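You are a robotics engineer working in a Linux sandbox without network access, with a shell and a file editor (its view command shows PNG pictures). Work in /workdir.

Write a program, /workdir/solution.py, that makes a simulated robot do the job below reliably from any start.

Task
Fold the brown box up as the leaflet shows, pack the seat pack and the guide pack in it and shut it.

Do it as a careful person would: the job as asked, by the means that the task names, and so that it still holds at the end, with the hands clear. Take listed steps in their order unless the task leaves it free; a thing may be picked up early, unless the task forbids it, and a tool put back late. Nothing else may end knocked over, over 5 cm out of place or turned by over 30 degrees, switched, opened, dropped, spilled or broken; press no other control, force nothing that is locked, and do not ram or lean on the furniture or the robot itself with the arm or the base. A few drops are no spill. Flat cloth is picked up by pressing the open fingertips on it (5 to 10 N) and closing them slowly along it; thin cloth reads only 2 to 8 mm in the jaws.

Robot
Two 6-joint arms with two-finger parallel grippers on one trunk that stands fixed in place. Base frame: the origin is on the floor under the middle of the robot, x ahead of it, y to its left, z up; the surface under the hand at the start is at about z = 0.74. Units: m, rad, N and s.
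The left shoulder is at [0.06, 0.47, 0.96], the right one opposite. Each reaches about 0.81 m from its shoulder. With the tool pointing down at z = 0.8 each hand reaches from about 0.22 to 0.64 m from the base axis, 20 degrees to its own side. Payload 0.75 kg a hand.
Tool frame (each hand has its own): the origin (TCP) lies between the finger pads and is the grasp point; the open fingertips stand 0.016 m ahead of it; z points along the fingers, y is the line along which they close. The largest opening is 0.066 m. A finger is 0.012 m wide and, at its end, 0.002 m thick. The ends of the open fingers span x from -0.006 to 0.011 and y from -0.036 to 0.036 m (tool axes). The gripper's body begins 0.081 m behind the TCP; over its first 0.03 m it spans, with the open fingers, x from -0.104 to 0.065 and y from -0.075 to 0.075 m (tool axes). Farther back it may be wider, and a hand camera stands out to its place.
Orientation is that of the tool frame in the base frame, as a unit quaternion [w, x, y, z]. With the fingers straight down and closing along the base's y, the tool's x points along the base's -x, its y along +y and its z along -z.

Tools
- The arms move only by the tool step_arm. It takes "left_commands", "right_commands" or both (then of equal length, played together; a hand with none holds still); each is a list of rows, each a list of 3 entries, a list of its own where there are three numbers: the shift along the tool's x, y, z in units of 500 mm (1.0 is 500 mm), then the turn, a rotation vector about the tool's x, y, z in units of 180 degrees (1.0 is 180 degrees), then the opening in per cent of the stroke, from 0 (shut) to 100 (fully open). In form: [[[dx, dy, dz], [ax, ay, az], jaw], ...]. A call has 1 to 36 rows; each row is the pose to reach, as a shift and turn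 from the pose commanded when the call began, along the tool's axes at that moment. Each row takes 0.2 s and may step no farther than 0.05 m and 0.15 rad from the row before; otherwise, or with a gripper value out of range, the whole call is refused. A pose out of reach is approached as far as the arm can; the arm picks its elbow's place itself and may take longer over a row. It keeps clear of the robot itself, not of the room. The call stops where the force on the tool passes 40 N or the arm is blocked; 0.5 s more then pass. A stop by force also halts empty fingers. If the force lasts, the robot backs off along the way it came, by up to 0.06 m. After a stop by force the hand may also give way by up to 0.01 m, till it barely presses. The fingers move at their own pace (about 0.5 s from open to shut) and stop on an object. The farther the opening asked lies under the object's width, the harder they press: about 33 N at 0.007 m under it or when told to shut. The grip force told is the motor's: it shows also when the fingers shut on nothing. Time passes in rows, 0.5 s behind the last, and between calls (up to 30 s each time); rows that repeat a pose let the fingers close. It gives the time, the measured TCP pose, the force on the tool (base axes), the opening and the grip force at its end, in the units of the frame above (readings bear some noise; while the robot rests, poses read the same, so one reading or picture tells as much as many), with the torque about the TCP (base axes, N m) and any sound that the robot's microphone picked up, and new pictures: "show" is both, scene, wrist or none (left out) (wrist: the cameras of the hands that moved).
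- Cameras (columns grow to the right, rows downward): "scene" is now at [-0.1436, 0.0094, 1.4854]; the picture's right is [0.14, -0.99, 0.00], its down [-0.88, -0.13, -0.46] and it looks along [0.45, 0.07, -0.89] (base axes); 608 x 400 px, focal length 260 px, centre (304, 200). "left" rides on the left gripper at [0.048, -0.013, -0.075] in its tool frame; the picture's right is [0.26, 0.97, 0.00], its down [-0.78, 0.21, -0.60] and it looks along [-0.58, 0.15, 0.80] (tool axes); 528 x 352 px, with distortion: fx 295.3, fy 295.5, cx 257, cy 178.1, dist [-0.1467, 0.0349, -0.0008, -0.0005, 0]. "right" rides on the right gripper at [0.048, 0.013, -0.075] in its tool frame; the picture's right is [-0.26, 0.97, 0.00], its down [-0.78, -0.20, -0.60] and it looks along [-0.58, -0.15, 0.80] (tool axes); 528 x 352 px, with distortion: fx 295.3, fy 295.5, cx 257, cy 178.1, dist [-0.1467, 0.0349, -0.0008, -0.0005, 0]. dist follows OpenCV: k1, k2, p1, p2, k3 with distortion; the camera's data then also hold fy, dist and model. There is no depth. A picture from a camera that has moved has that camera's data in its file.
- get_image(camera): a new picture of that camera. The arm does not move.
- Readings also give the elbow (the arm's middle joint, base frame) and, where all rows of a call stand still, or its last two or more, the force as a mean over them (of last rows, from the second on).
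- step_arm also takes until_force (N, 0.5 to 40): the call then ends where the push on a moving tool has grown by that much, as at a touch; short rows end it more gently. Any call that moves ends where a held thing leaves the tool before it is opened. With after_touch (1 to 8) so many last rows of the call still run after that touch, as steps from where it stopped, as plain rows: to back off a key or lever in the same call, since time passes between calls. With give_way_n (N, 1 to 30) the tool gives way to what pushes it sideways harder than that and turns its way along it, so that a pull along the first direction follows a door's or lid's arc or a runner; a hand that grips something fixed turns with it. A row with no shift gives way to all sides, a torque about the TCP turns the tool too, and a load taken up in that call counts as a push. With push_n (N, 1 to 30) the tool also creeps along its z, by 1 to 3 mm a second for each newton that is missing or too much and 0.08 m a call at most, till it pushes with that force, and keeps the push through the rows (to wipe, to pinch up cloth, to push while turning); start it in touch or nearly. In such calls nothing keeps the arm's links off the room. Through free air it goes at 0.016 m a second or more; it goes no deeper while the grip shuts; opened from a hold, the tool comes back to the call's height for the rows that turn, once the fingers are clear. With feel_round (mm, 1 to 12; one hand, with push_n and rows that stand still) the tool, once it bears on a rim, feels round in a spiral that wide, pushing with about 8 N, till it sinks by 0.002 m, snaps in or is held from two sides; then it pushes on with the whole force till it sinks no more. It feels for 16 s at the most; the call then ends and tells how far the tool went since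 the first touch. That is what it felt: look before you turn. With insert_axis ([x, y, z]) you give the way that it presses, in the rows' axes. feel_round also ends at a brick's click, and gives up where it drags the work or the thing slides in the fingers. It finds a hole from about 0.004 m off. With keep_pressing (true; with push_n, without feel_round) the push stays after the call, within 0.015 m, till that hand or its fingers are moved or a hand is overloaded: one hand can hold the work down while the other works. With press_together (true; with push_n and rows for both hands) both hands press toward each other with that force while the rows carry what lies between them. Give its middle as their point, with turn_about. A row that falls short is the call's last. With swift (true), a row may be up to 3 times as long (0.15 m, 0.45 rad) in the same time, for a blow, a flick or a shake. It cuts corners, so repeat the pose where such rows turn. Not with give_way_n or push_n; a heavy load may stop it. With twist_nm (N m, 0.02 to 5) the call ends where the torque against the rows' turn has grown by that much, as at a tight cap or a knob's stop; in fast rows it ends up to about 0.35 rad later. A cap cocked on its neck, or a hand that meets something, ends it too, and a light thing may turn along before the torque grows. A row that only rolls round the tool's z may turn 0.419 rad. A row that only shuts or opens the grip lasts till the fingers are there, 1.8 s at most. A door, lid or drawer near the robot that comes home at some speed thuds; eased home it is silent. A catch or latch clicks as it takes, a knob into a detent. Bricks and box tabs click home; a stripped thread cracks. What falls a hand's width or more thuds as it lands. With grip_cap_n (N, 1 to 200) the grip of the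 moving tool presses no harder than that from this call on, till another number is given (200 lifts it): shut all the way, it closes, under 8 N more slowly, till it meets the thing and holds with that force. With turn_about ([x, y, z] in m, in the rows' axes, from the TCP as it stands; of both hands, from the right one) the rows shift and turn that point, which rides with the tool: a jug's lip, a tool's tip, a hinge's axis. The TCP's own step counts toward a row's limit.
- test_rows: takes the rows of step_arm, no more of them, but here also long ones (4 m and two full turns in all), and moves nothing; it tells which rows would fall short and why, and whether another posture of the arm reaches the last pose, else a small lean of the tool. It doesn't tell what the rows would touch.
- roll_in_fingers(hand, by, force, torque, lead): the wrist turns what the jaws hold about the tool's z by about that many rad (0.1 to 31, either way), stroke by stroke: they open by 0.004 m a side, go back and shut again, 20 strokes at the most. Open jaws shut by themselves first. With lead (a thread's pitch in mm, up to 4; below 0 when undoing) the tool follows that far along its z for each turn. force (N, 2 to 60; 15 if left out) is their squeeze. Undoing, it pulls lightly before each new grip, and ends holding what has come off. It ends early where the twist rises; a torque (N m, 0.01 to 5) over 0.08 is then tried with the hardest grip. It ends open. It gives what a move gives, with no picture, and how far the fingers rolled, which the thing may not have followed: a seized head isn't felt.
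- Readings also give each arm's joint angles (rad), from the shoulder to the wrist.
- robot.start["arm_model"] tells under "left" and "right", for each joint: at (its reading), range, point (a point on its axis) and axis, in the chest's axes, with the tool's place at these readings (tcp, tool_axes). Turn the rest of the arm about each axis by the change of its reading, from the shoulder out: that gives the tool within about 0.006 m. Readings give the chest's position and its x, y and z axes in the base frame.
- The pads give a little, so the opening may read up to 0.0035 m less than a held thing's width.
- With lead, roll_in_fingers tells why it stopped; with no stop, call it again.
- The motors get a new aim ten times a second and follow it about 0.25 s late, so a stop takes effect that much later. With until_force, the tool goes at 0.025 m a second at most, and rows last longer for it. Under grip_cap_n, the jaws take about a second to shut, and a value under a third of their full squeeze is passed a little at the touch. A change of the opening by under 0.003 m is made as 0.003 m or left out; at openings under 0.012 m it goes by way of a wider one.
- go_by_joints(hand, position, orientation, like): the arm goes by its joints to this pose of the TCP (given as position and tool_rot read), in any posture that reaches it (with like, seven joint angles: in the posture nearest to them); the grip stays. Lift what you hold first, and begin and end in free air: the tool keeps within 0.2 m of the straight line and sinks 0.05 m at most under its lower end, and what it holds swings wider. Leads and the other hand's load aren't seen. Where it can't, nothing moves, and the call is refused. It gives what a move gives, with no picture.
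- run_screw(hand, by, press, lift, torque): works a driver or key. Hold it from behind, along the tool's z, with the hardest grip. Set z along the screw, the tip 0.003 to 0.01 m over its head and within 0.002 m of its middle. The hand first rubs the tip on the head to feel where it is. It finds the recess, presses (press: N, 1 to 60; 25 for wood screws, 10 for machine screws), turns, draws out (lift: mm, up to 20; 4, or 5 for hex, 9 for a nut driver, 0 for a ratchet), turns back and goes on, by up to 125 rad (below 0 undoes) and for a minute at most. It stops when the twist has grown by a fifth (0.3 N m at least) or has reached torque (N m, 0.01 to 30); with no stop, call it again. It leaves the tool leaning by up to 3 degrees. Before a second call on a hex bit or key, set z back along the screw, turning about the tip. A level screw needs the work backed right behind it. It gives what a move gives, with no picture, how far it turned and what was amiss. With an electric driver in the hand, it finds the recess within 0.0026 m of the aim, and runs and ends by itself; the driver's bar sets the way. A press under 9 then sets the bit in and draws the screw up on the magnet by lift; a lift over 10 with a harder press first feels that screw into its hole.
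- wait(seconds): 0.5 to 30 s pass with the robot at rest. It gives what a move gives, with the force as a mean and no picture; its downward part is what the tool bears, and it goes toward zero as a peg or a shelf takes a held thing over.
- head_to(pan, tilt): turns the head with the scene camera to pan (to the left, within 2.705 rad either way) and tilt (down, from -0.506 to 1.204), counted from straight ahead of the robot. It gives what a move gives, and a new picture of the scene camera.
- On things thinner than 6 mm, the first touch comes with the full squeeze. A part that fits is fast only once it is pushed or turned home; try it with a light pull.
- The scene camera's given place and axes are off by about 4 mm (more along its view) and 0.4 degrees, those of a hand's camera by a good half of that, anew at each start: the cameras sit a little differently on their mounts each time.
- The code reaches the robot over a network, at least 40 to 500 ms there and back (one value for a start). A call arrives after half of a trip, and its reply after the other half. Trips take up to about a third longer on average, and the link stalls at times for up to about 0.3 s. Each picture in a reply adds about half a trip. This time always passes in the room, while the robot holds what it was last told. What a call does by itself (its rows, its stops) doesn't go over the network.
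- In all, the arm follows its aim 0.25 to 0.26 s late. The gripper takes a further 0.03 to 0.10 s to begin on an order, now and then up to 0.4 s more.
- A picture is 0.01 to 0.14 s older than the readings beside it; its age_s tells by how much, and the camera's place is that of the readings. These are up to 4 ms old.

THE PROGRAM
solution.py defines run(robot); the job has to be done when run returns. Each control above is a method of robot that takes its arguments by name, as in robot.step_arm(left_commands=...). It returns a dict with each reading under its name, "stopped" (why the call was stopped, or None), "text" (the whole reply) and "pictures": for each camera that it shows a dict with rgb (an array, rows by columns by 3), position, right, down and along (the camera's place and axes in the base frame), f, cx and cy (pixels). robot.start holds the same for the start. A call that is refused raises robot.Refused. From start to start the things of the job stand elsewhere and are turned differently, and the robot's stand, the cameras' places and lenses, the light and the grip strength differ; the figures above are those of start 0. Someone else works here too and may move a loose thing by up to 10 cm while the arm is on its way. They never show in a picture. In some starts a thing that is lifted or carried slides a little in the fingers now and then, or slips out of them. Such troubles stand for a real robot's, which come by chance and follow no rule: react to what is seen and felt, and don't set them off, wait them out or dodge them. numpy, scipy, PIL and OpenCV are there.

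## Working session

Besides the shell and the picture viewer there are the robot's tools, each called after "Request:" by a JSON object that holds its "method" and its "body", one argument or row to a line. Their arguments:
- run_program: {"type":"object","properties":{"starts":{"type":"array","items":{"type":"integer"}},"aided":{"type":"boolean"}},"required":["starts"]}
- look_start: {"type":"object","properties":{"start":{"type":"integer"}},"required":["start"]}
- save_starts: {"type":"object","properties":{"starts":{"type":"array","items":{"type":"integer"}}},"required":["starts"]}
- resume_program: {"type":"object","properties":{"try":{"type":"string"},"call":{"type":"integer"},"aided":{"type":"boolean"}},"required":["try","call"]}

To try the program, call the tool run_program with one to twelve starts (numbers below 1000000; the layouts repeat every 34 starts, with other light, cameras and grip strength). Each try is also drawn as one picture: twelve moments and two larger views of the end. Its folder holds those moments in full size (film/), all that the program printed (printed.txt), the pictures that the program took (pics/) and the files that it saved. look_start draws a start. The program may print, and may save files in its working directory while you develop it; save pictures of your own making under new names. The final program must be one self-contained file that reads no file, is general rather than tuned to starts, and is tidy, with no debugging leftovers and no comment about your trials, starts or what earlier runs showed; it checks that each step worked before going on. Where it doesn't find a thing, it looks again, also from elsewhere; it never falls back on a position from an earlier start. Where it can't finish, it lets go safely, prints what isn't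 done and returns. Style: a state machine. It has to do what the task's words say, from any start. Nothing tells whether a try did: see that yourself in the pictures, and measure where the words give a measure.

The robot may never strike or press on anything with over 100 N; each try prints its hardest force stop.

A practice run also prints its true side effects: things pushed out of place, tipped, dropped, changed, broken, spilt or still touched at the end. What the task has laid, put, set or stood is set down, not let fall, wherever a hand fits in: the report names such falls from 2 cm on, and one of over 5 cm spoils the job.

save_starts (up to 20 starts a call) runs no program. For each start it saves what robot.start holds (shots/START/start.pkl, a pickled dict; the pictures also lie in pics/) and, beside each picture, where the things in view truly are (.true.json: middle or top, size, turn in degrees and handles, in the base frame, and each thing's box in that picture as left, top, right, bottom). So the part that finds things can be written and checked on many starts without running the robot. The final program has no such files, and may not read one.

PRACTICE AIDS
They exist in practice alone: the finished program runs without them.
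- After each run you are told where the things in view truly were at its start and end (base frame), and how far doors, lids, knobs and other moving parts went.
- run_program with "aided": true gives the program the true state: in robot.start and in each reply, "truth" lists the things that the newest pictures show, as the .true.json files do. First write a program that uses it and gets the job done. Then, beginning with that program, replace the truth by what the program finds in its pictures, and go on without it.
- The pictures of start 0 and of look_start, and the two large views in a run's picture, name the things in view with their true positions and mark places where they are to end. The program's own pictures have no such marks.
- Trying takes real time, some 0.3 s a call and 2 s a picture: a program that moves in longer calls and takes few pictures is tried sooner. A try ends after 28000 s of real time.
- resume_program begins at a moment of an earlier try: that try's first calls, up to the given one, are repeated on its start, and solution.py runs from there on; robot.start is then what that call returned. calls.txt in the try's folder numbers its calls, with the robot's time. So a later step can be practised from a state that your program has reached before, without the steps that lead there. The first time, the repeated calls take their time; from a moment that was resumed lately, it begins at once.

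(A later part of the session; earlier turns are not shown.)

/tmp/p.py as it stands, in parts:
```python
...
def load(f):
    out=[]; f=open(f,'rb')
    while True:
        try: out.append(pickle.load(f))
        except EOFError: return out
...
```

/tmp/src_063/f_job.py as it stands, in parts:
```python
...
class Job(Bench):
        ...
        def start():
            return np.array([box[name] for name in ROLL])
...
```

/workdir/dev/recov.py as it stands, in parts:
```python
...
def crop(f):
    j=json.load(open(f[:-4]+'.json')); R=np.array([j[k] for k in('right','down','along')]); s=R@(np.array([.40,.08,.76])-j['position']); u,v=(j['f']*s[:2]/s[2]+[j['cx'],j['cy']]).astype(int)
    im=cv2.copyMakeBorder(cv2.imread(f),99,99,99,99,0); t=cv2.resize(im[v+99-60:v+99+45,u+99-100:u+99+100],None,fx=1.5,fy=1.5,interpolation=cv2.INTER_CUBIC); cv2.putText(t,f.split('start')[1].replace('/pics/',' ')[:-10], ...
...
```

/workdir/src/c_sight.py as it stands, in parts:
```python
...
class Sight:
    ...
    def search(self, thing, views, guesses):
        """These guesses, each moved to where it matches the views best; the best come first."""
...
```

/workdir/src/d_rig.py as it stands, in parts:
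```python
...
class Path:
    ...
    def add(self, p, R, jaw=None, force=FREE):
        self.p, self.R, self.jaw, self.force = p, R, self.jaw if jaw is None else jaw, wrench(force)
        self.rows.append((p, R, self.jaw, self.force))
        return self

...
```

```bash
cd /workdir && cat src/c_sight.py; ls -d runs/*/ | wc -l; ls runs/*/log.pkl | wc -l; du -sh runs; nproc
```

```text
# ---------------------------------------------------------------- seeing

NEAR = 0.02                                                # nothing nearer to a camera is drawn
SUPPORT = .55                                              # least share of an outline that has to be seen
CELL = 0.004                                               # of the plan view of the table
PLAN = np.stack(np.broadcast_arrays(np.arange(0, .95, CELL)[:, None], np.arange(-.9, .7, CELL), TABLE), -1)
TEAL = np.array([.94, 1.04, 1.01])
WORKSPACE = cuboid((.28, .6), (-.6, .33), [TABLE])
AREA = (np.abs(PLAN - [.47, -.085, TABLE]) < [.25, .515, 1]).all(2)   # in which a thing's middle is sought
PLATE = cuboid((0, .187), (-.6, .6), (.775, .833))          # on which the arms stand


def sample(image, pixels):
    flat = np.asarray(pixels, np.float32).reshape(len(pixels), -1, 2)
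    return cv2.remap(image, flat[..., 0], flat[..., 1], cv2.INTER_LINEAR).reshape(pixels.shape[:-1])


class View:
    """One picture, freed of its distortion, and the place of the camera that took it."""

    def __init__(self, camera, picture, arm=None, balance=None):
        self.camera, self.arm, self.f = camera, arm, picture['f']
        self.given = np.array(picture['position'], float), orthonormal([picture[k] for k in ('right', 'down', 'along')])
        self.origin, self.R = self.given
        rgb = np.asarray(picture['rgb'])
        rim = 24 if 'dist' in picture else 0
        self.shape = rgb.shape[0] + 2 * rim, rgb.shape[1] + 2 * rim
        self.centre = np.array([picture['cx'], picture['cy']]) + rim
        lens = np.array([[self.f, 0, picture['cx']], [0, picture.get('fy', self.f), picture['cy']], [0, 0, 1]])
        ideal = np.array([[self.f, 0, self.centre[0]], [0, self.f, self.centre[1]], [0, 0, 1]])
        maps = cv2.initUndistortRectifyMap(lens, np.array(picture.get('dist', [0] * 5), float), None, ideal,
                                           self.shape[::-1], cv2.CV_32FC1)
        colour = cv2.remap(cv2.GaussianBlur(rgb.astype(np.float32), (0, 0), .6), *maps, cv2.INTER_LINEAR)
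        self.light = colour.mean(2)
        self.inside = cv2.erode(cv2.remap(np.ones(rgb.shape[:2], np.uint8), *maps, cv2.INTER_NEAREST),
                                np.ones((5, 5)), borderValue=0) > 0
        self.dark = self.light < .45 * np.percentile(self.light[self.inside], 85)
        self.balance = self.table_balance(colour) if balance is None else balance
        colour = np.minimum(colour * self.balance, 265)
        tone = np.log((colour + 10) / (285 - colour))      # undoes the paling of bright colours
        self.warmth = (tone @ [1, -.6, -.4]).astype(np.float32)
        self.green = (tone @ [-.5, 1, -.5]).astype(np.float32)
        if arm:
            self.q = arm.q

    def table_balance(self, colour):
        """The gains of red, green and blue that give the table its usual colour in this camera."""
        seen = colour[self.inside & ~self.dark & self.mask([WORKSPACE])]
        if len(seen) < 1000:
            return np.ones(3)
        green = seen[:, 1] / seen.sum(1)
        table = np.median(seen[green >= np.percentile(green, 60)], axis=0)
        return table.mean() / table * TEAL

    def place(self, mount, offset=None):
        """Put the camera where errors of its mount and of the arm's joints take it."""
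        origin, R = self.given
        if self.arm:
            p0, R0 = self.arm.chain.forward(self.q)[:2]
            p1, R1, self.joint_points, self.joint_axes = self.arm.chain.forward(self.q + offset)
            origin, R = p1 + R1 @ R0.T @ (origin - p0), R1 @ R0.T @ R
        self.origin, self.R = origin + R @ mount[:3], R @ turned(mount[3:])

    def project(self, points):
        seen = (points - self.origin) @ self.R
        return self.f * seen[..., :2] / np.maximum(seen[..., 2:], 1e-3) + self.centre

    def hull(self, solid):
        """The corners of a convex solid that make its outline in the picture, in order."""
        depth = (solid - self.origin) @ self.R[:, 2] - NEAR
        ahead = depth > 0
        if not ahead.any():
            return solid[:0]
        if not ahead.all():
            share = (depth[ahead, None] / (depth[ahead, None] - depth[~ahead]))[..., None]
            solid = np.r_[solid[ahead], (solid[ahead, None] * (1 - share) + solid[~ahead] * share).reshape(-1, 3)]
        return solid[cv2.convexHull(self.project(solid).astype(np.float32), returnPoints=False).ravel()]

    def fill(self, hulls):
        mask = np.zeros(self.shape, np.uint8)
        for hull in hulls:
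            if len(hull):
                cv2.fillConvexPoly(mask, np.round(self.project(hull) * 4).astype(np.int32), 1, shift=2)
        return mask

    def mask(self, solids, grow=0):
        mask = self.fill([self.hull(solid) for solid in solids])
        return cv2.dilate(mask, np.ones((2 * grow + 1,) * 2)) > 0

    def classify(self, thing, hidden, card, anywhere):
        """Score each pixel from 1, coloured like the thing, to -1; 0 is for what tells nothing.
        Where card lies behind a pack, the pack has to stand out from that."""
        known, solids = self.inside & ~hidden, thing.solids().values()
        tone = thing.tint[0] * self.warmth + thing.tint[1] * self.green
        self.known, self.card = known, card
        if (card & known).sum() > 100:
            tone -= card * self.card_tone(tone[card & known], self.light[card & known])
        if anywhere:
            inner = outer = tone[known & ~self.dark & self.mask([WORKSPACE])]
        else:
            within, around = self.mask(solids), self.mask(solids, 40 if self.arm else 12)
            inner, outer = (tone[known & ~self.dark & part] for part in (within, around & ~within))
        if len(outer) < 100:
            self.score = np.zeros(self.shape, np.float32)
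            return
        low = np.percentile(outer, 30 if thing.creases else 55)
        low = np.median(outer[np.abs(outer - low) < .2])
        faintest = .13 if thing.creases and not anywhere else .3
        inner = inner[inner > low + faintest]
        high = np.median(inner) if len(inner) > 20 else low + .7
        score = np.clip((tone - low) / np.clip((high - low) / 2, .73 * faintest, .55) - 1, -1, 1)
        if not thing.creases:
            label = np.ones((int(.028 * self.f / max(norm(thing.middle - self.origin), .12)) | 1,) * 2)
            score = cv2.morphologyEx(np.where(known & ~self.dark, score, -1), cv2.MORPH_CLOSE, label).clip(score)
        shade = cv2.morphologyEx((self.dark & (score < 0)).astype(np.uint8), cv2.MORPH_OPEN, np.ones((5, 5)))
        self.score = (score * (known & (cv2.dilate(shade, np.ones((5, 5))) == 0))).astype(np.float32)

    def card_tone(self, tones, lights):
        """The tone that card has at each pixel's brightness. It is richer in the shade."""
        parts = np.array_split(np.argsort(lights), 8)[:-1]
        tones = np.maximum.accumulate([np.percentile(tones[part], 60) for part in parts[::-1]])[::-1]
        return np.interp(self.light, [np.median(lights[part]) for part in parts], np.maximum(tones, 0))

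    def plans(self):
        """Plan views of the table with the scores for the thing, and with those for bare table or card."""
        greens = self.green[self.known & self.mask([WORKSPACE])]
        level = np.percentile(greens, 70) if len(greens) else 0
        bare = (np.clip(1 + (self.green - level) / .08 + 9 * self.card, -1, 1) * self.known).astype(np.float32)
        ahead = (PLAN - self.origin) @ self.R[:, 2] > NEAR
        return [sample(image, self.project(PLAN)) * ahead for image in (self.score, bare)]

    def match(self, thing, plans):
        """How well the thing, turned as it is, matches the plan views with its middle in each cell."""
        shadows = [(self.origin + (solid - self.origin) * ((TABLE - self.origin[2]) / (solid[:, 2:] - self.origin[2]))
                    - thing.middle)[:, 1::-1] / CELL for solid in thing.solids().values()]
        span = np.vstack(shadows + [(0, 0)]).clip(-99, 99)
        middle = 6 - np.floor(span.min(0)).astype(int)
        shape = np.zeros((span.max(0).astype(int) + middle + 7)[::-1], np.uint8)
        for shadow in shadows:
            cv2.fillConvexPoly(shape, cv2.convexHull(np.round((shadow + middle) * 4).astype(np.int32)), 1, shift=2)
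        shape = shape.astype(np.float32)
        ring = (cv2.dilate(shape, np.ones((9, 9))) - shape) / 2
        return sum(cv2.filter2D(plan, -1, template, anchor=tuple(middle.tolist()), borderType=cv2.BORDER_CONSTANT)
                   for plan, template in zip(plans, (shape - ring, ring)))

    def outline(self, thing):
        """Points along the thing's outline: their panel, place, pixel and outward normal."""
        hulls = {name: self.hull(solid) for name, solid in thing.solids().items()}
        self.covered = self.fill(hulls.values())
        start, end = np.vstack(list(hulls.values())), np.vstack([np.roll(h, -1, 0) for h in hulls.values()])
        owner = np.repeat(np.arange(len(hulls)), [len(h) for h in hulls.values()])
        count = (np.linalg.norm(end - start, axis=1) / .005).astype(int)
        edge = np.repeat(np.arange(len(count)), count)
        share = (np.arange(len(edge)) - np.repeat(np.cumsum(count) - count, count) + .5) / count[edge]
        points = start[edge] + (end - start)[edge] * share[:, None]
        pixels, along = self.project(points), (self.project(end) - self.project(start))[edge]
        normals = along[:, ::-1] * [1, -1] / np.maximum(np.linalg.norm(along, axis=1), 1e-6)[:, None]
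        keep = (pixels > 3).all(1) & (pixels < np.array(self.shape[::-1]) - 4).all(1)
        beside = np.round(pixels[keep] + 2.2 * normals[keep]).astype(int)
        keep[keep] = self.covered[beside[:, 1], beside[:, 0]] == 0
        return owner[edge][keep], points[keep], pixels[keep], normals[keep]

    def edges(self, pixels, normals, radius):
        """How far out along each normal the thing's colour ends, and how clearly."""
        pitch = max(radius / 8, .5)
        reach, side = int(round(radius / pitch)), max(3, int(round(2 / pitch)))
        line = np.arange(-reach - side + .5, reach + side) * pitch
        image = self.score if pitch < 1.5 else cv2.blur(self.score, (int(pitch) | 1,) * 2)
        profile = sample(image, pixels[:, None] + line[:, None] * normals[:, None])
        sums = np.c_[np.zeros(len(pixels)), np.cumsum(profile, 1)]
        means = (sums[:, side:] - sums[:, :-side]) / side
        inner, outer = means[:, :-side], means[:, side:]
        shifts = np.arange(-reach, reach + 1) * pitch
        step = (inner - outer) / 2 * ((inner > .15) & (outer < -.1))
        best = np.argmax(step * (1 - .3 * (shifts / radius) ** 2), 1)
        rows = np.arange(len(best))
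        window = best[:, None] + np.arange(2 * side)
        top, bottom = profile[rows, best][:, None], profile[rows, best + 2 * side - 1][:, None]
        share = np.clip((profile[rows[:, None], window] - bottom) / np.maximum(top - bottom, .3), 0, 1)
        known = np.abs(profile[:, reach:reach + 2 * side]).min(1) > 0
        return shifts[best] + (share.sum(1) - side) * pitch, step[rows, best], known


class Sight:
    """A Kalman filter over the things, the joints' offsets and the cameras' mounts.

    It fits the things' outlines to pictures. Each camera also has small errors that hold only
    for the posture of its last look."""

    OFFSETS = np.radians([.8, .8, .8, 2.5, 1.5, 3.])
    POSTURE = {SCENE: np.repeat([.0007, .0007], 3), **dict.fromkeys(HANDS, np.radians([.1, .1, .15, .4, .3, .4]))}

    def __init__(self, arms, things):
        self.arms, self.things = arms, things
        spread = {('mount', SCENE): np.repeat([.005, .008], 3), ('posture', SCENE): self.POSTURE[SCENE]}
        for hand in HANDS:
            spread['mount', hand] = np.repeat([.0025, .004], 3)
            spread['offsets', hand], spread['posture', hand] = self.OFFSETS, self.POSTURE[hand]
        for thing in things:
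            spread[thing.name] = np.r_[.01, .01, .0005, 5., .01, .01, np.full(len(thing.creases), .1)]
        ends = np.cumsum([len(values) for values in spread.values()])
        self.index = {key: np.arange(end - len(values), end) for (key, values), end in zip(spread.items(), ends)}
        self.P = np.diag(np.concatenate(list(spread.values())) ** 2)
        self.x = np.zeros(len(self.P))
        self.known = set()

    def forget(self, index, spread):
        self.P[index, :] = self.P[:, index] = 0
        self.P[index, index] = np.square(spread)

    def loosen(self, thing, shift=0., turn=0., creases=()):
        """The thing may have moved, taken any of its shapes, and bent these creases within their spreads."""
        index, spreads = self.index[thing.name], dict(creases)
        self.P[index[[0, 1, 3]], index[[0, 1, 3]]] += np.square([shift, shift, turn])
        for name in set().union(*thing.shapes):
            values = [thing.but(shape)[name] for shape in thing.shapes + [{}]]
            spreads[name] = np.ptp(values) / 2 + (3 if name in thing.creases else .002)
        for name, spread in spreads.items():
            self.forget(index[thing.keys.index(name)], spread)

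    def lay(self, thing, state):
        """A hand has laid a pack flat there."""
        thing.state, thing.shapes = state, [{}]
        self.forget(self.index[thing.name], [.004, .004, .0005, 4, .01, .01])
        self.known.add(thing)

    def remount(self, camera):
        self.P[self.index['mount', camera], self.index['mount', camera]] += np.repeat([.002, .004], 3) ** 2

    def touch(self, arm, miss):
        """The fingertips rest on a known surface, but are taken to be this much higher."""
        slope = np.zeros(len(self.x))
        for kind in ('offsets', 'posture'):
            slope[self.index[kind, arm.name]] = arm.chain.jacobian(arm.q + arm.offset, TIP)[2]
        gain = self.P @ slope / (slope @ self.P @ slope + .0006 ** 2)
        self.x, self.P = self.x - gain * miss, self.P - np.outer(gain, slope @ self.P)
        arm.offset = self.joint_offsets(self.x, arm.name)

    def joint_offsets(self, x, hand):
        return x[self.index['offsets', hand]] + x[self.index['posture', hand]]

    def arrange(self, x, thing, views):
        for view in views:
            mount = x[self.index['mount', view.camera]]
            if view.arm:
                view.place(mount, self.joint_offsets(x, view.camera))
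            else:
                view.place(mount + x[self.index['posture', SCENE]])
        return thing.but(dict(zip(thing.keys, x[self.index[thing.name]])))

    def slopes(self, thing, view, owner, points, pixels, normals):
        """How far each outline point moves along its normal, in pixels, with each unknown."""
        depth = (points - view.origin) @ view.R[:, 2]
        push = np.c_[normals * view.f, -((pixels - view.centre) * normals).sum(1)] / depth[:, None] @ view.R.T
        moment = np.cross(points, push)

        def about(pivot, axis):
            return moment @ axis - push @ np.cross(axis, pivot)
        J, index = np.zeros((len(points), len(self.x))), self.index[thing.name]
        J[:, index[:3]] = push
        for i, axis in zip(index[3:], (Z, spin(Z, thing['yaw']) @ Y, thing.R @ X)):
            J[:, i] = np.radians(about(thing.middle, axis))
        for i, crease in zip(index[6:], thing.creases):
            (R, origin), piece = thing.frame(crease), thing.panels[crease]
            carried = np.array([thing.carries(crease, name) for name in thing.panels])[owner]
            J[:, i] = np.radians(about(origin + R @ piece['pivot'], R @ piece['axis'])) * carried
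        J[:, self.index['mount', view.camera]] = -np.c_[push @ view.R, (moment - np.cross(view.origin, push)) @ view.R]
        if view.arm:
            joints = -np.column_stack([about(*joint) for joint in zip(view.joint_points, view.joint_axes)])
            J[:, self.index['offsets', view.camera]] = J[:, self.index['posture', view.camera]] = joints
        else:
            J[:, self.index['posture', SCENE]] = J[:, self.index['mount', SCENE]]
        return J, view.f / depth * 1e-3

    def descend(self, thing, views, prior, x):
        """Fit the outline from one first guess, from wide searches to narrow ones."""
        information, P = np.linalg.inv(self.P), self.P
        for widest in (40, 28, 20, 14, 10, 7, 5, 4, 3, 3):
            now, H, g, fits = self.arrange(x, thing, views), information.copy(), information @ (prior - x), []
            for view in views:
                owner, points, pixels, normals = view.outline(now)
                if len(points) < 4:
                    continue
                J, scale = self.slopes(now, view, owner, points, pixels, normals)
                radius = np.clip(2.5 * np.sqrt(np.percentile(((J @ self.P) * J).sum(1), 80)), 3, widest)
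                miss, clear, known = view.edges(pixels, normals, radius)
                noise = np.hypot(.3 + radius / 15, .5 * scale)
                outlying = 1 + (miss / (.25 * radius + noise)) ** 2
                weight = np.clip(2 * clear - .3, 0, 1) / outlying ** 2 / (3 * noise ** 2)
                H += (J.T * weight) @ J
                g += J.T @ (weight * miss)
                fits += list(((clear > .3) & (np.abs(miss) < 1 + 1.5 * scale))[known])
            P = np.linalg.inv(H)
            x = x + P @ g
        now, cover = self.arrange(x, thing, views), 0.
        for view in views:
            view.outline(now)
            cover += (view.score * view.covered).sum() * (norm(now.middle - view.origin) / view.f * 1e3) ** 2
        surprise = (x - prior) @ information @ (x - prior)
        return dict(x=x, P=P, merit=cover + 15 * (2 * sum(fits) - len(fits)) - 10 * surprise,
                    support=np.mean(fits) if len(fits) > 12 else 0.)

    def prepare(self, thing, views, anywhere=False):
        """Mask what may hide the thing or be taken for it, and score the pixels."""
        self.x[self.index[thing.name]] = [thing[key] for key in thing.keys]
        self.arrange(self.x, thing, views)
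        others = self.known - {thing}
        packs = [other.corners() for other in others if not other.creases]
        card = [solid for other in others if other.creases for solid in other.solids().values()]
        for view in views:
            robot = [solid for arm in self.arms.values()
                     for solid in (arm.solids()[:6] if arm is view.arm else arm.solids() + arm.links())]
            grow = 4 if view.arm else 2
            hidden = view.mask(robot + [PLATE], grow) | view.mask(packs, grow - 1)
            view.classify(thing, hidden, view.mask(card, grow), anywhere)

    def search(self, thing, views, guesses):
        """These guesses, each moved to where it matches the views best; the best come first."""
        self.prepare(thing, views, True)
        plans, matches = {view: view.plans() for view in views}, []
        for guess in map(thing.but, guesses):
            merits = sum(view.match(guess, plans[view]) for view in views)[AREA]
            x, y, _ = PLAN[AREA][merits.argmax()]
            matches.append((merits.max(), guess.placed(x, y, guess['yaw']).state))
        return [state for _, state in sorted(matches, key=lambda match: -match[0])]

    def locate(self, thing, views):
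        """Find a thing that may lie anywhere and be turned any way. Tells whether it was found.
        A pack is taken to lie flat unless another of its shapes fits clearly better."""
        if thing.creases:
            return self.seek(thing, views, thing.shapes, range(-180, 180, 8), 3, 8, SUPPORT)
        choices = [thing.shapes[:1], thing.shapes][:len(thing.shapes)]
        return any(self.seek(thing, views, shapes, range(-90, 90, 30), 24, 60, least)
                   for least in (.85, .7, SUPPORT) for shapes in choices)

    def seek(self, thing, views, shapes, yaws, tries, turn, least):
        """Fit a thing from the best few places at which these shapes match the views."""
        before = thing.state, thing.shapes, self.P.copy()
        guesses = self.search(thing, views, [{**shape, 'yaw': yaw} for yaw in yaws for shape in shapes])
        thing.state, thing.shapes = guesses[0], shapes
        self.forget(self.index[thing.name][:6], [.015, .015, .001, turn, .01, .01])
        self.loosen(thing)
        near = [guess for guess in guesses[:tries] if norm(thing.but(guess).middle - thing.middle) < .08]
        if self.fit(thing, views, near, least):
            self.known.add(thing)
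            return True
        thing.state, thing.shapes, self.P = before
        return False

    def clearance(self, view, thing):
        """How far each cell of the plan view lies from anything but the bare table and this thing."""
        self.prepare(thing, [view], True)
        view.known &= ~view.mask(thing.solids().values(), 3)
        blocked = cv2.blur(view.plans()[1], (9, 9)) < -.1
        return cv2.distanceTransform((~blocked).astype(np.uint8), cv2.DIST_L2, 5) * CELL

    def fit(self, thing, views, guesses=({},), least=SUPPORT):
        """Update all from these views. Tells whether the thing's outline was found in them."""
        for view in views:
            self.x[self.index['posture', view.camera]] = 0
            self.forget(self.index['posture', view.camera], self.POSTURE[view.camera])
        self.prepare(thing, views)
        trials = []
        for guess in guesses:
            x = self.x.copy()
            x[self.index[thing.name]] = [thing.but(guess)[key] for key in thing.keys]
            trials.append(self.descend(thing, views, self.x, x))
        best = max(trials, key=lambda trial: trial['merit'])
        if best['support'] < least:
            return False
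        self.x, self.P = best['x'], (best['P'] + best['P'].T) / 2
        thing.state, thing.shapes = self.arrange(self.x, thing, views).state, [{}]
        for hand, arm in self.arms.items():
            arm.offset = self.joint_offsets(self.x, hand)
        return True

196
171
14G	runs
2
```

```bash
cd /workdir && cat > dev/leaf_truth.py <<'E'
import pickle,glob,re,json,sys
from multiprocessing import Pool
def one(f):
    out=[]; box=None
    try:
        with open(f,'rb') as h:
            while True:
                name,k,r,n=pickle.load(h)[:4]
                for t in r.get('truth',[]):
                    if t['name']=='leaflet':
                        v=(*t['centre'],t['yaw'],t.get('tilt'))
                        if not out or out[-1][1]!=v: out.append((n,v,t['size']))
    except Exception: pass
    return f,out
if __name__=='__main__':
    res=Pool(4).map(one,sorted(glob.glob('/workdir/runs/*/log.pkl')))
    pickle.dump(res,open('/workdir/dev/leaf.pkl','wb'))
    by={}
    for f,out in res:
        if out:
            n=int(re.search(r'start(\d+)',f)[1]); by.setdefault(n%34,{}).setdefault(n,set()).add(out[0][1][:2]+out[0][1][3:4])
            if len(out)>1: print('MOVED',f,out[0][:2],out[-1][:2],len(out))
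    for l in sorted(by): print(l,by[l])
E
time python3 dev/leaf_truth.py
```

```text
MOVED /workdir/runs/014_start17/log.pkl ('', (0.701, -0.083, 0.873, -109.0, 0)) ('', (0.712, -0.086, 0.873, -107.0, 0)) 4
MOVED /workdir/runs/055_start20/log.pkl (52, (0.656, -0.081, 0.873, -82.0, 0)) (138, (0.656, -0.077, 0.873, -83.0, 0)) 2
MOVED /workdir/runs/083_start132/log.pkl (0, (0.636, -0.17, 0.873, -103.0, 0)) (383, (0.651, 0.008, 0.873, -110.0, 0)) 4
0 {0: {(0.712, -0.148, -84.0)}, 34: {(0.712, -0.148, -84.0)}, 102: {(0.713, -0.147, -84.0)}, 136: {(0.712, -0.148, -84.0)}}
1 {1: {(0.69, -0.135, -105.0)}, 103: {(0.69, -0.135, -105.0)}, 137: {(0.69, -0.135, -105.0)}}
2 {2: {(0.745, -0.137, -74.0)}, 104: {(0.745, -0.137, -74.0)}, 138: {(0.745, -0.137, -74.0)}}
3 {3: {(0.736, -0.153, -100.0)}, 105: {(0.736, -0.153, -100.0)}, 139: {(0.736, -0.153, -100.0)}}
4 {38: {(0.682, 0.006, -80.0)}, 4: {(0.682, 0.006, -80.0)}, 106: {(0.682, 0.006, -80.0)}, 140: {(0.682, 0.006, -80.0)}}
5 {5: {(0.747, -0.167, -90.0)}, 107: {(0.747, -0.167, -90.0)}, 141: {(0.747, -0.167, -90.0)}}
6 {6: {(0.751, -0.127, -84.0)}, 108: {(0.751, -0.127, -84.0)}, 142: {(0.751, -0.127, -84.0)}}
7 {7: {(0.774, -0.152, -74.0)}, 109: {(0.774, -0.153, -74.0)}, 143: {(0.774, -0.153, -74.0)}}
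8 {8: {(0.726, -0.2, -85.0)}, 110: {(0.726, -0.2, -85.0)}, 144: {(0.726, -0.2, -85.0)}}
9 {9: {(0.711, -0.221, -86.0)}, 111: {(0.711, -0.221, -86.0)}, 145: {(0.711, -0.221, -86.0)}}
10 {10: {(0.8, -0.092, -80.0)}, 44: {(0.8, -0.092, -80.0)}, 112: {(0.8, -0.092, -80.0)}, 146: {(0.8, -0.092, -80.0)}}
11 {11: {(0.772, -0.08, -77.0)}, 113: {(0.772, -0.08, -77.0)}}
12 {12: {(0.845, -0.122, -103.0), (0.844, -0.119, -104.0)}, 46: {(0.864, -0.129, -98.0)}, 114: {(0.843, -0.122, -103.0)}}
13 {13: {(0.675, -0.272, -88.0)}, 115: {(0.675, -0.272, -88.0)}}
14 {116: {(0.781, -0.217, -102.0)}}
15 {15: {(0.756, -0.134, -71.0)}, 117: {(0.757, -0.134, -71.0)}}
16 {50: {(0.733, -0.116, -108.0)}, 118: {(0.733, -0.116, -108.0)}}
17 {17: {(0.702, -0.082, -109.0), (0.701, -0.083, -109.0)}, 51: {(0.701, -0.083, -109.0)}, 119: {(0.701, -0.083, -109.0)}}
18 {52: {(0.688, -0.081, -80.0)}, 120: {(0.688, -0.081, -80.0)}}
19 {53: {(0.713, -0.161, -80.0)}, 121: {(0.713, -0.161, -80.0)}}
20 {20: {(0.656, -0.081, -82.0)}, 54: {(0.656, -0.08, -82.0)}, 122: {(0.656, -0.081, -82.0)}}
21 {123: {(0.81, -0.22, -90.0)}}
22 {56: {(0.726, -0.249, -90.0)}, 124: {(0.726, -0.249, -90.0)}}
23 {23: {(0.705, -0.159, -107.0)}, 57: {(0.705, -0.159, -107.0)}, 125: {(0.705, -0.159, -107.0)}}
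24 {126: {(0.708, -0.282, -93.0)}}
25 {127: {(0.673, -0.086, -98.0)}}
26 {128: {(0.779, -0.116, -80.0)}}
27 {129: {(0.757, -0.232, -83.0)}}
28 {130: {(0.682, -0.12, -97.0)}}
29 {131: {(0.779, -0.13, -102.0)}}
30 {132: {(0.636, -0.17, -103.0)}}
31 {133: {(0.683, -0.168, -104.0)}}
32 {134: {(0.718, -0.058, -93.0)}}
33 {135: {(0.73, -0.133, -80.0)}}
real	0m3.806s
user	0m2.424s
sys	0m2.632s
```

```bash
cd /workdir && cat > /tmp/lg.py <<'E'
import json,numpy as np,cv2
from PIL import Image
c=json.load(open('runs/089_start200/pics/332_scene.json')); print(c)
def ray(u,v,z):
    d=np.array(c['along'])+np.array(c['right'])*(u-c['cx'])/c['f']+np.array(c['down'])*(v-c['cy'])/c['f']; o=np.array(c['position']); return o+d*(z-o[2])/d[2]
yaw=np.radians(-103); a=np.array([np.cos(yaw),np.sin(yaw)]); n=np.array([-a[1],a[0]])
for name,u,v,z in (('TL',353,11,1.005),('TR',511.5,44,1.005),('BL',329,119,.742),('BR',458,152.5,.742)):
    p=ray(u,v,z); d=p[:2]-[.636,-.17]; print(name,p.round(3),'along',(d@a).round(3),'normal',(d@n).round(3))
im=Image.open('runs/089_start200/pics/323_scene.png').crop((300,0,540,220)).resize((960,880),Image.LANCZOS); 
im2=Image.open('runs/074_start30/film.png').crop((0,0,1280,1000)).resize((1126,880))
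W=Image.new('RGB',(2086,880)); W.paste(im,(0,0)); W.paste(im2,(960,0)); W.save('/tmp/a.png')
E
python3 /tmp/lg.py
```

```text
{'position': [-0.1418, 0.0117, 1.4876], 'right': [0.1737, -0.9848, 0.0001], 'down': [-0.8584, -0.1515, -0.4902], 'along': [0.4827, 0.085, -0.8716], 'f': 302.9, 'cx': 304.0, 'cy': 200.0, 'age_s': 0.047}
TL [0.751 0.029 1.005] along -0.22 normal 0.067
TR [ 0.672 -0.387  1.005] along 0.203 normal 0.084
BL [0.59  0.056 0.742] along -0.21 normal -0.096
BR [ 0.52  -0.356  0.742] along 0.207 normal -0.071
```

View /tmp/a.png

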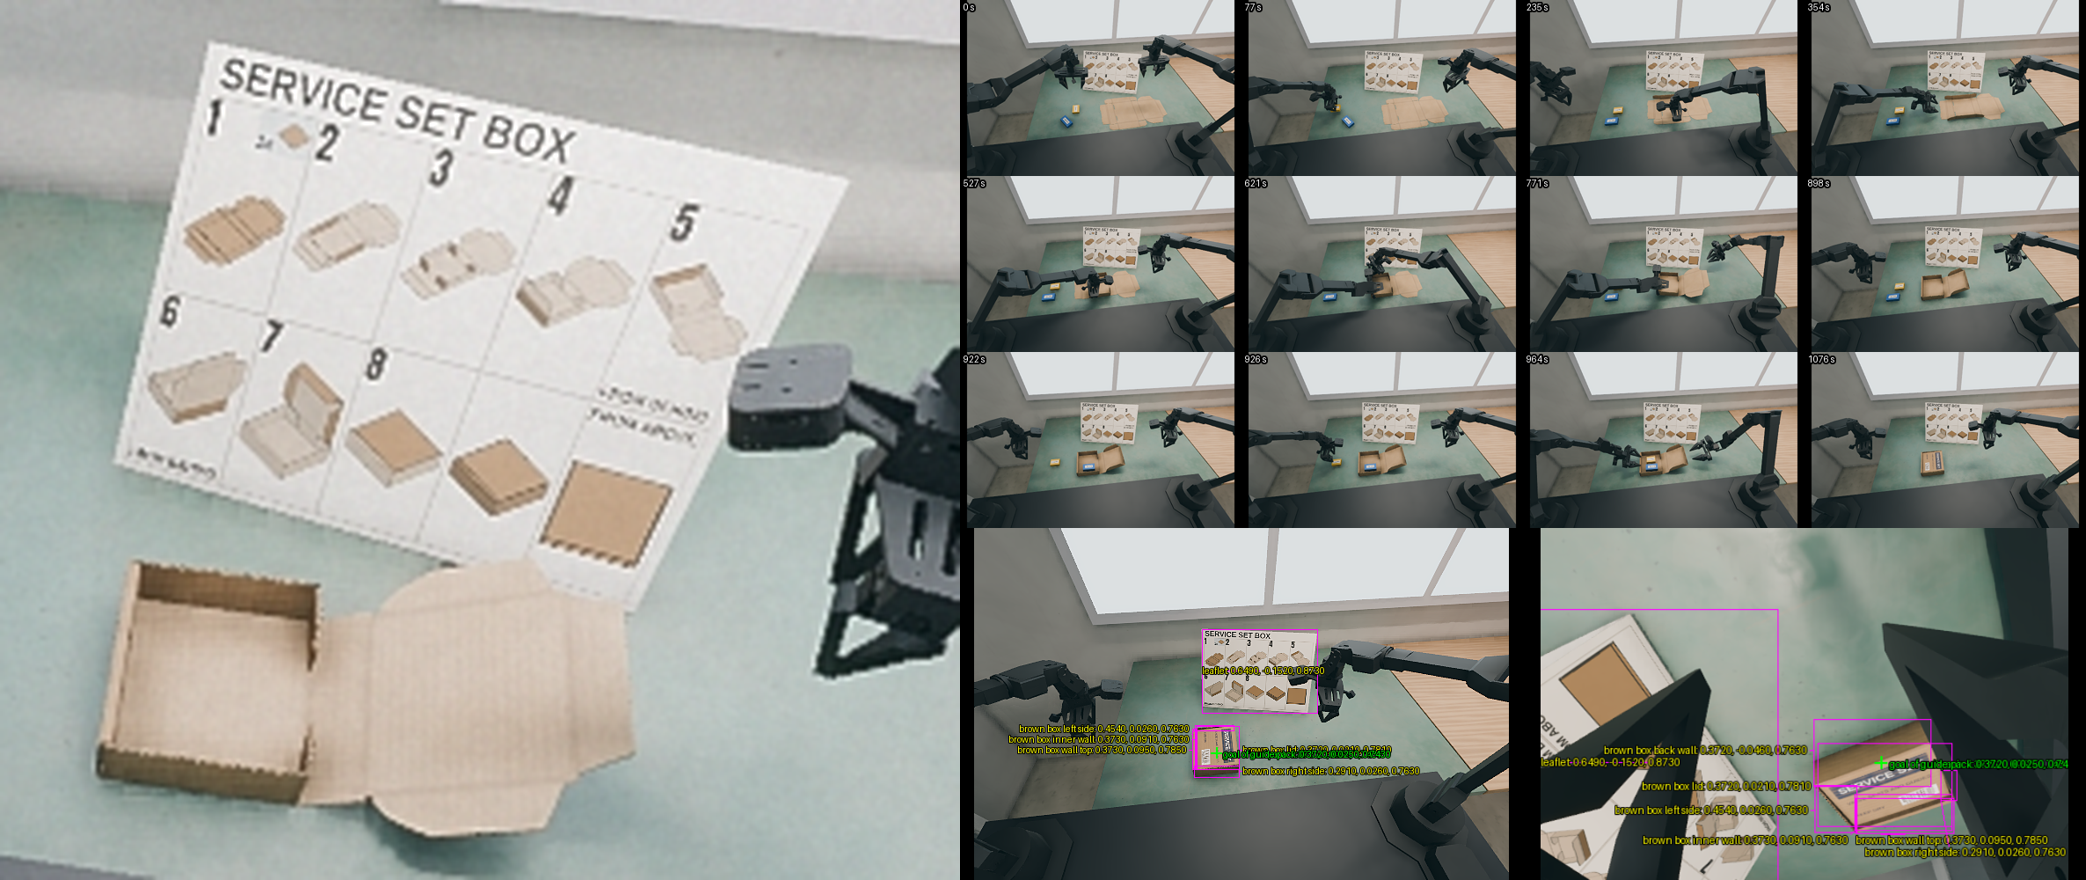

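Request:
{"method": "save_starts", "body": {
  "starts": [24,25,26,27,28,29,30,31,32,33]
}}

```text
shots/24: start.pkl, pics/000_scene.true.json, pics/000_right.true.json, pics/000_left.true.json
shots/25: start.pkl, pics/000_scene.true.json, pics/000_right.true.json, pics/000_left.true.json
shots/26: start.pkl, pics/000_scene.true.json, pics/000_right.true.json, pics/000_left.true.json
shots/27: start.pkl, pics/000_scene.true.json, pics/000_right.true.json, pics/000_left.true.json
shots/28: start.pkl, pics/000_scene.true.json, pics/000_right.true.json, pics/000_left.true.json
shots/29: start.pkl, pics/000_scene.true.json, pics/000_right.true.json, pics/000_left.true.json
shots/30: start.pkl, pics/000_scene.true.json, pics/000_right.true.json, pics/000_left.true.json
shots/31: start.pkl, pics/000_scene.true.json, pics/000_right.true.json, pics/000_left.true.json
shots/32: start.pkl, pics/000_scene.true.json, pics/000_right.true.json, pics/000_left.true.json
shots/33: start.pkl, pics/000_scene.true.json, pics/000_right.true.json, pics/000_left.true.json
```

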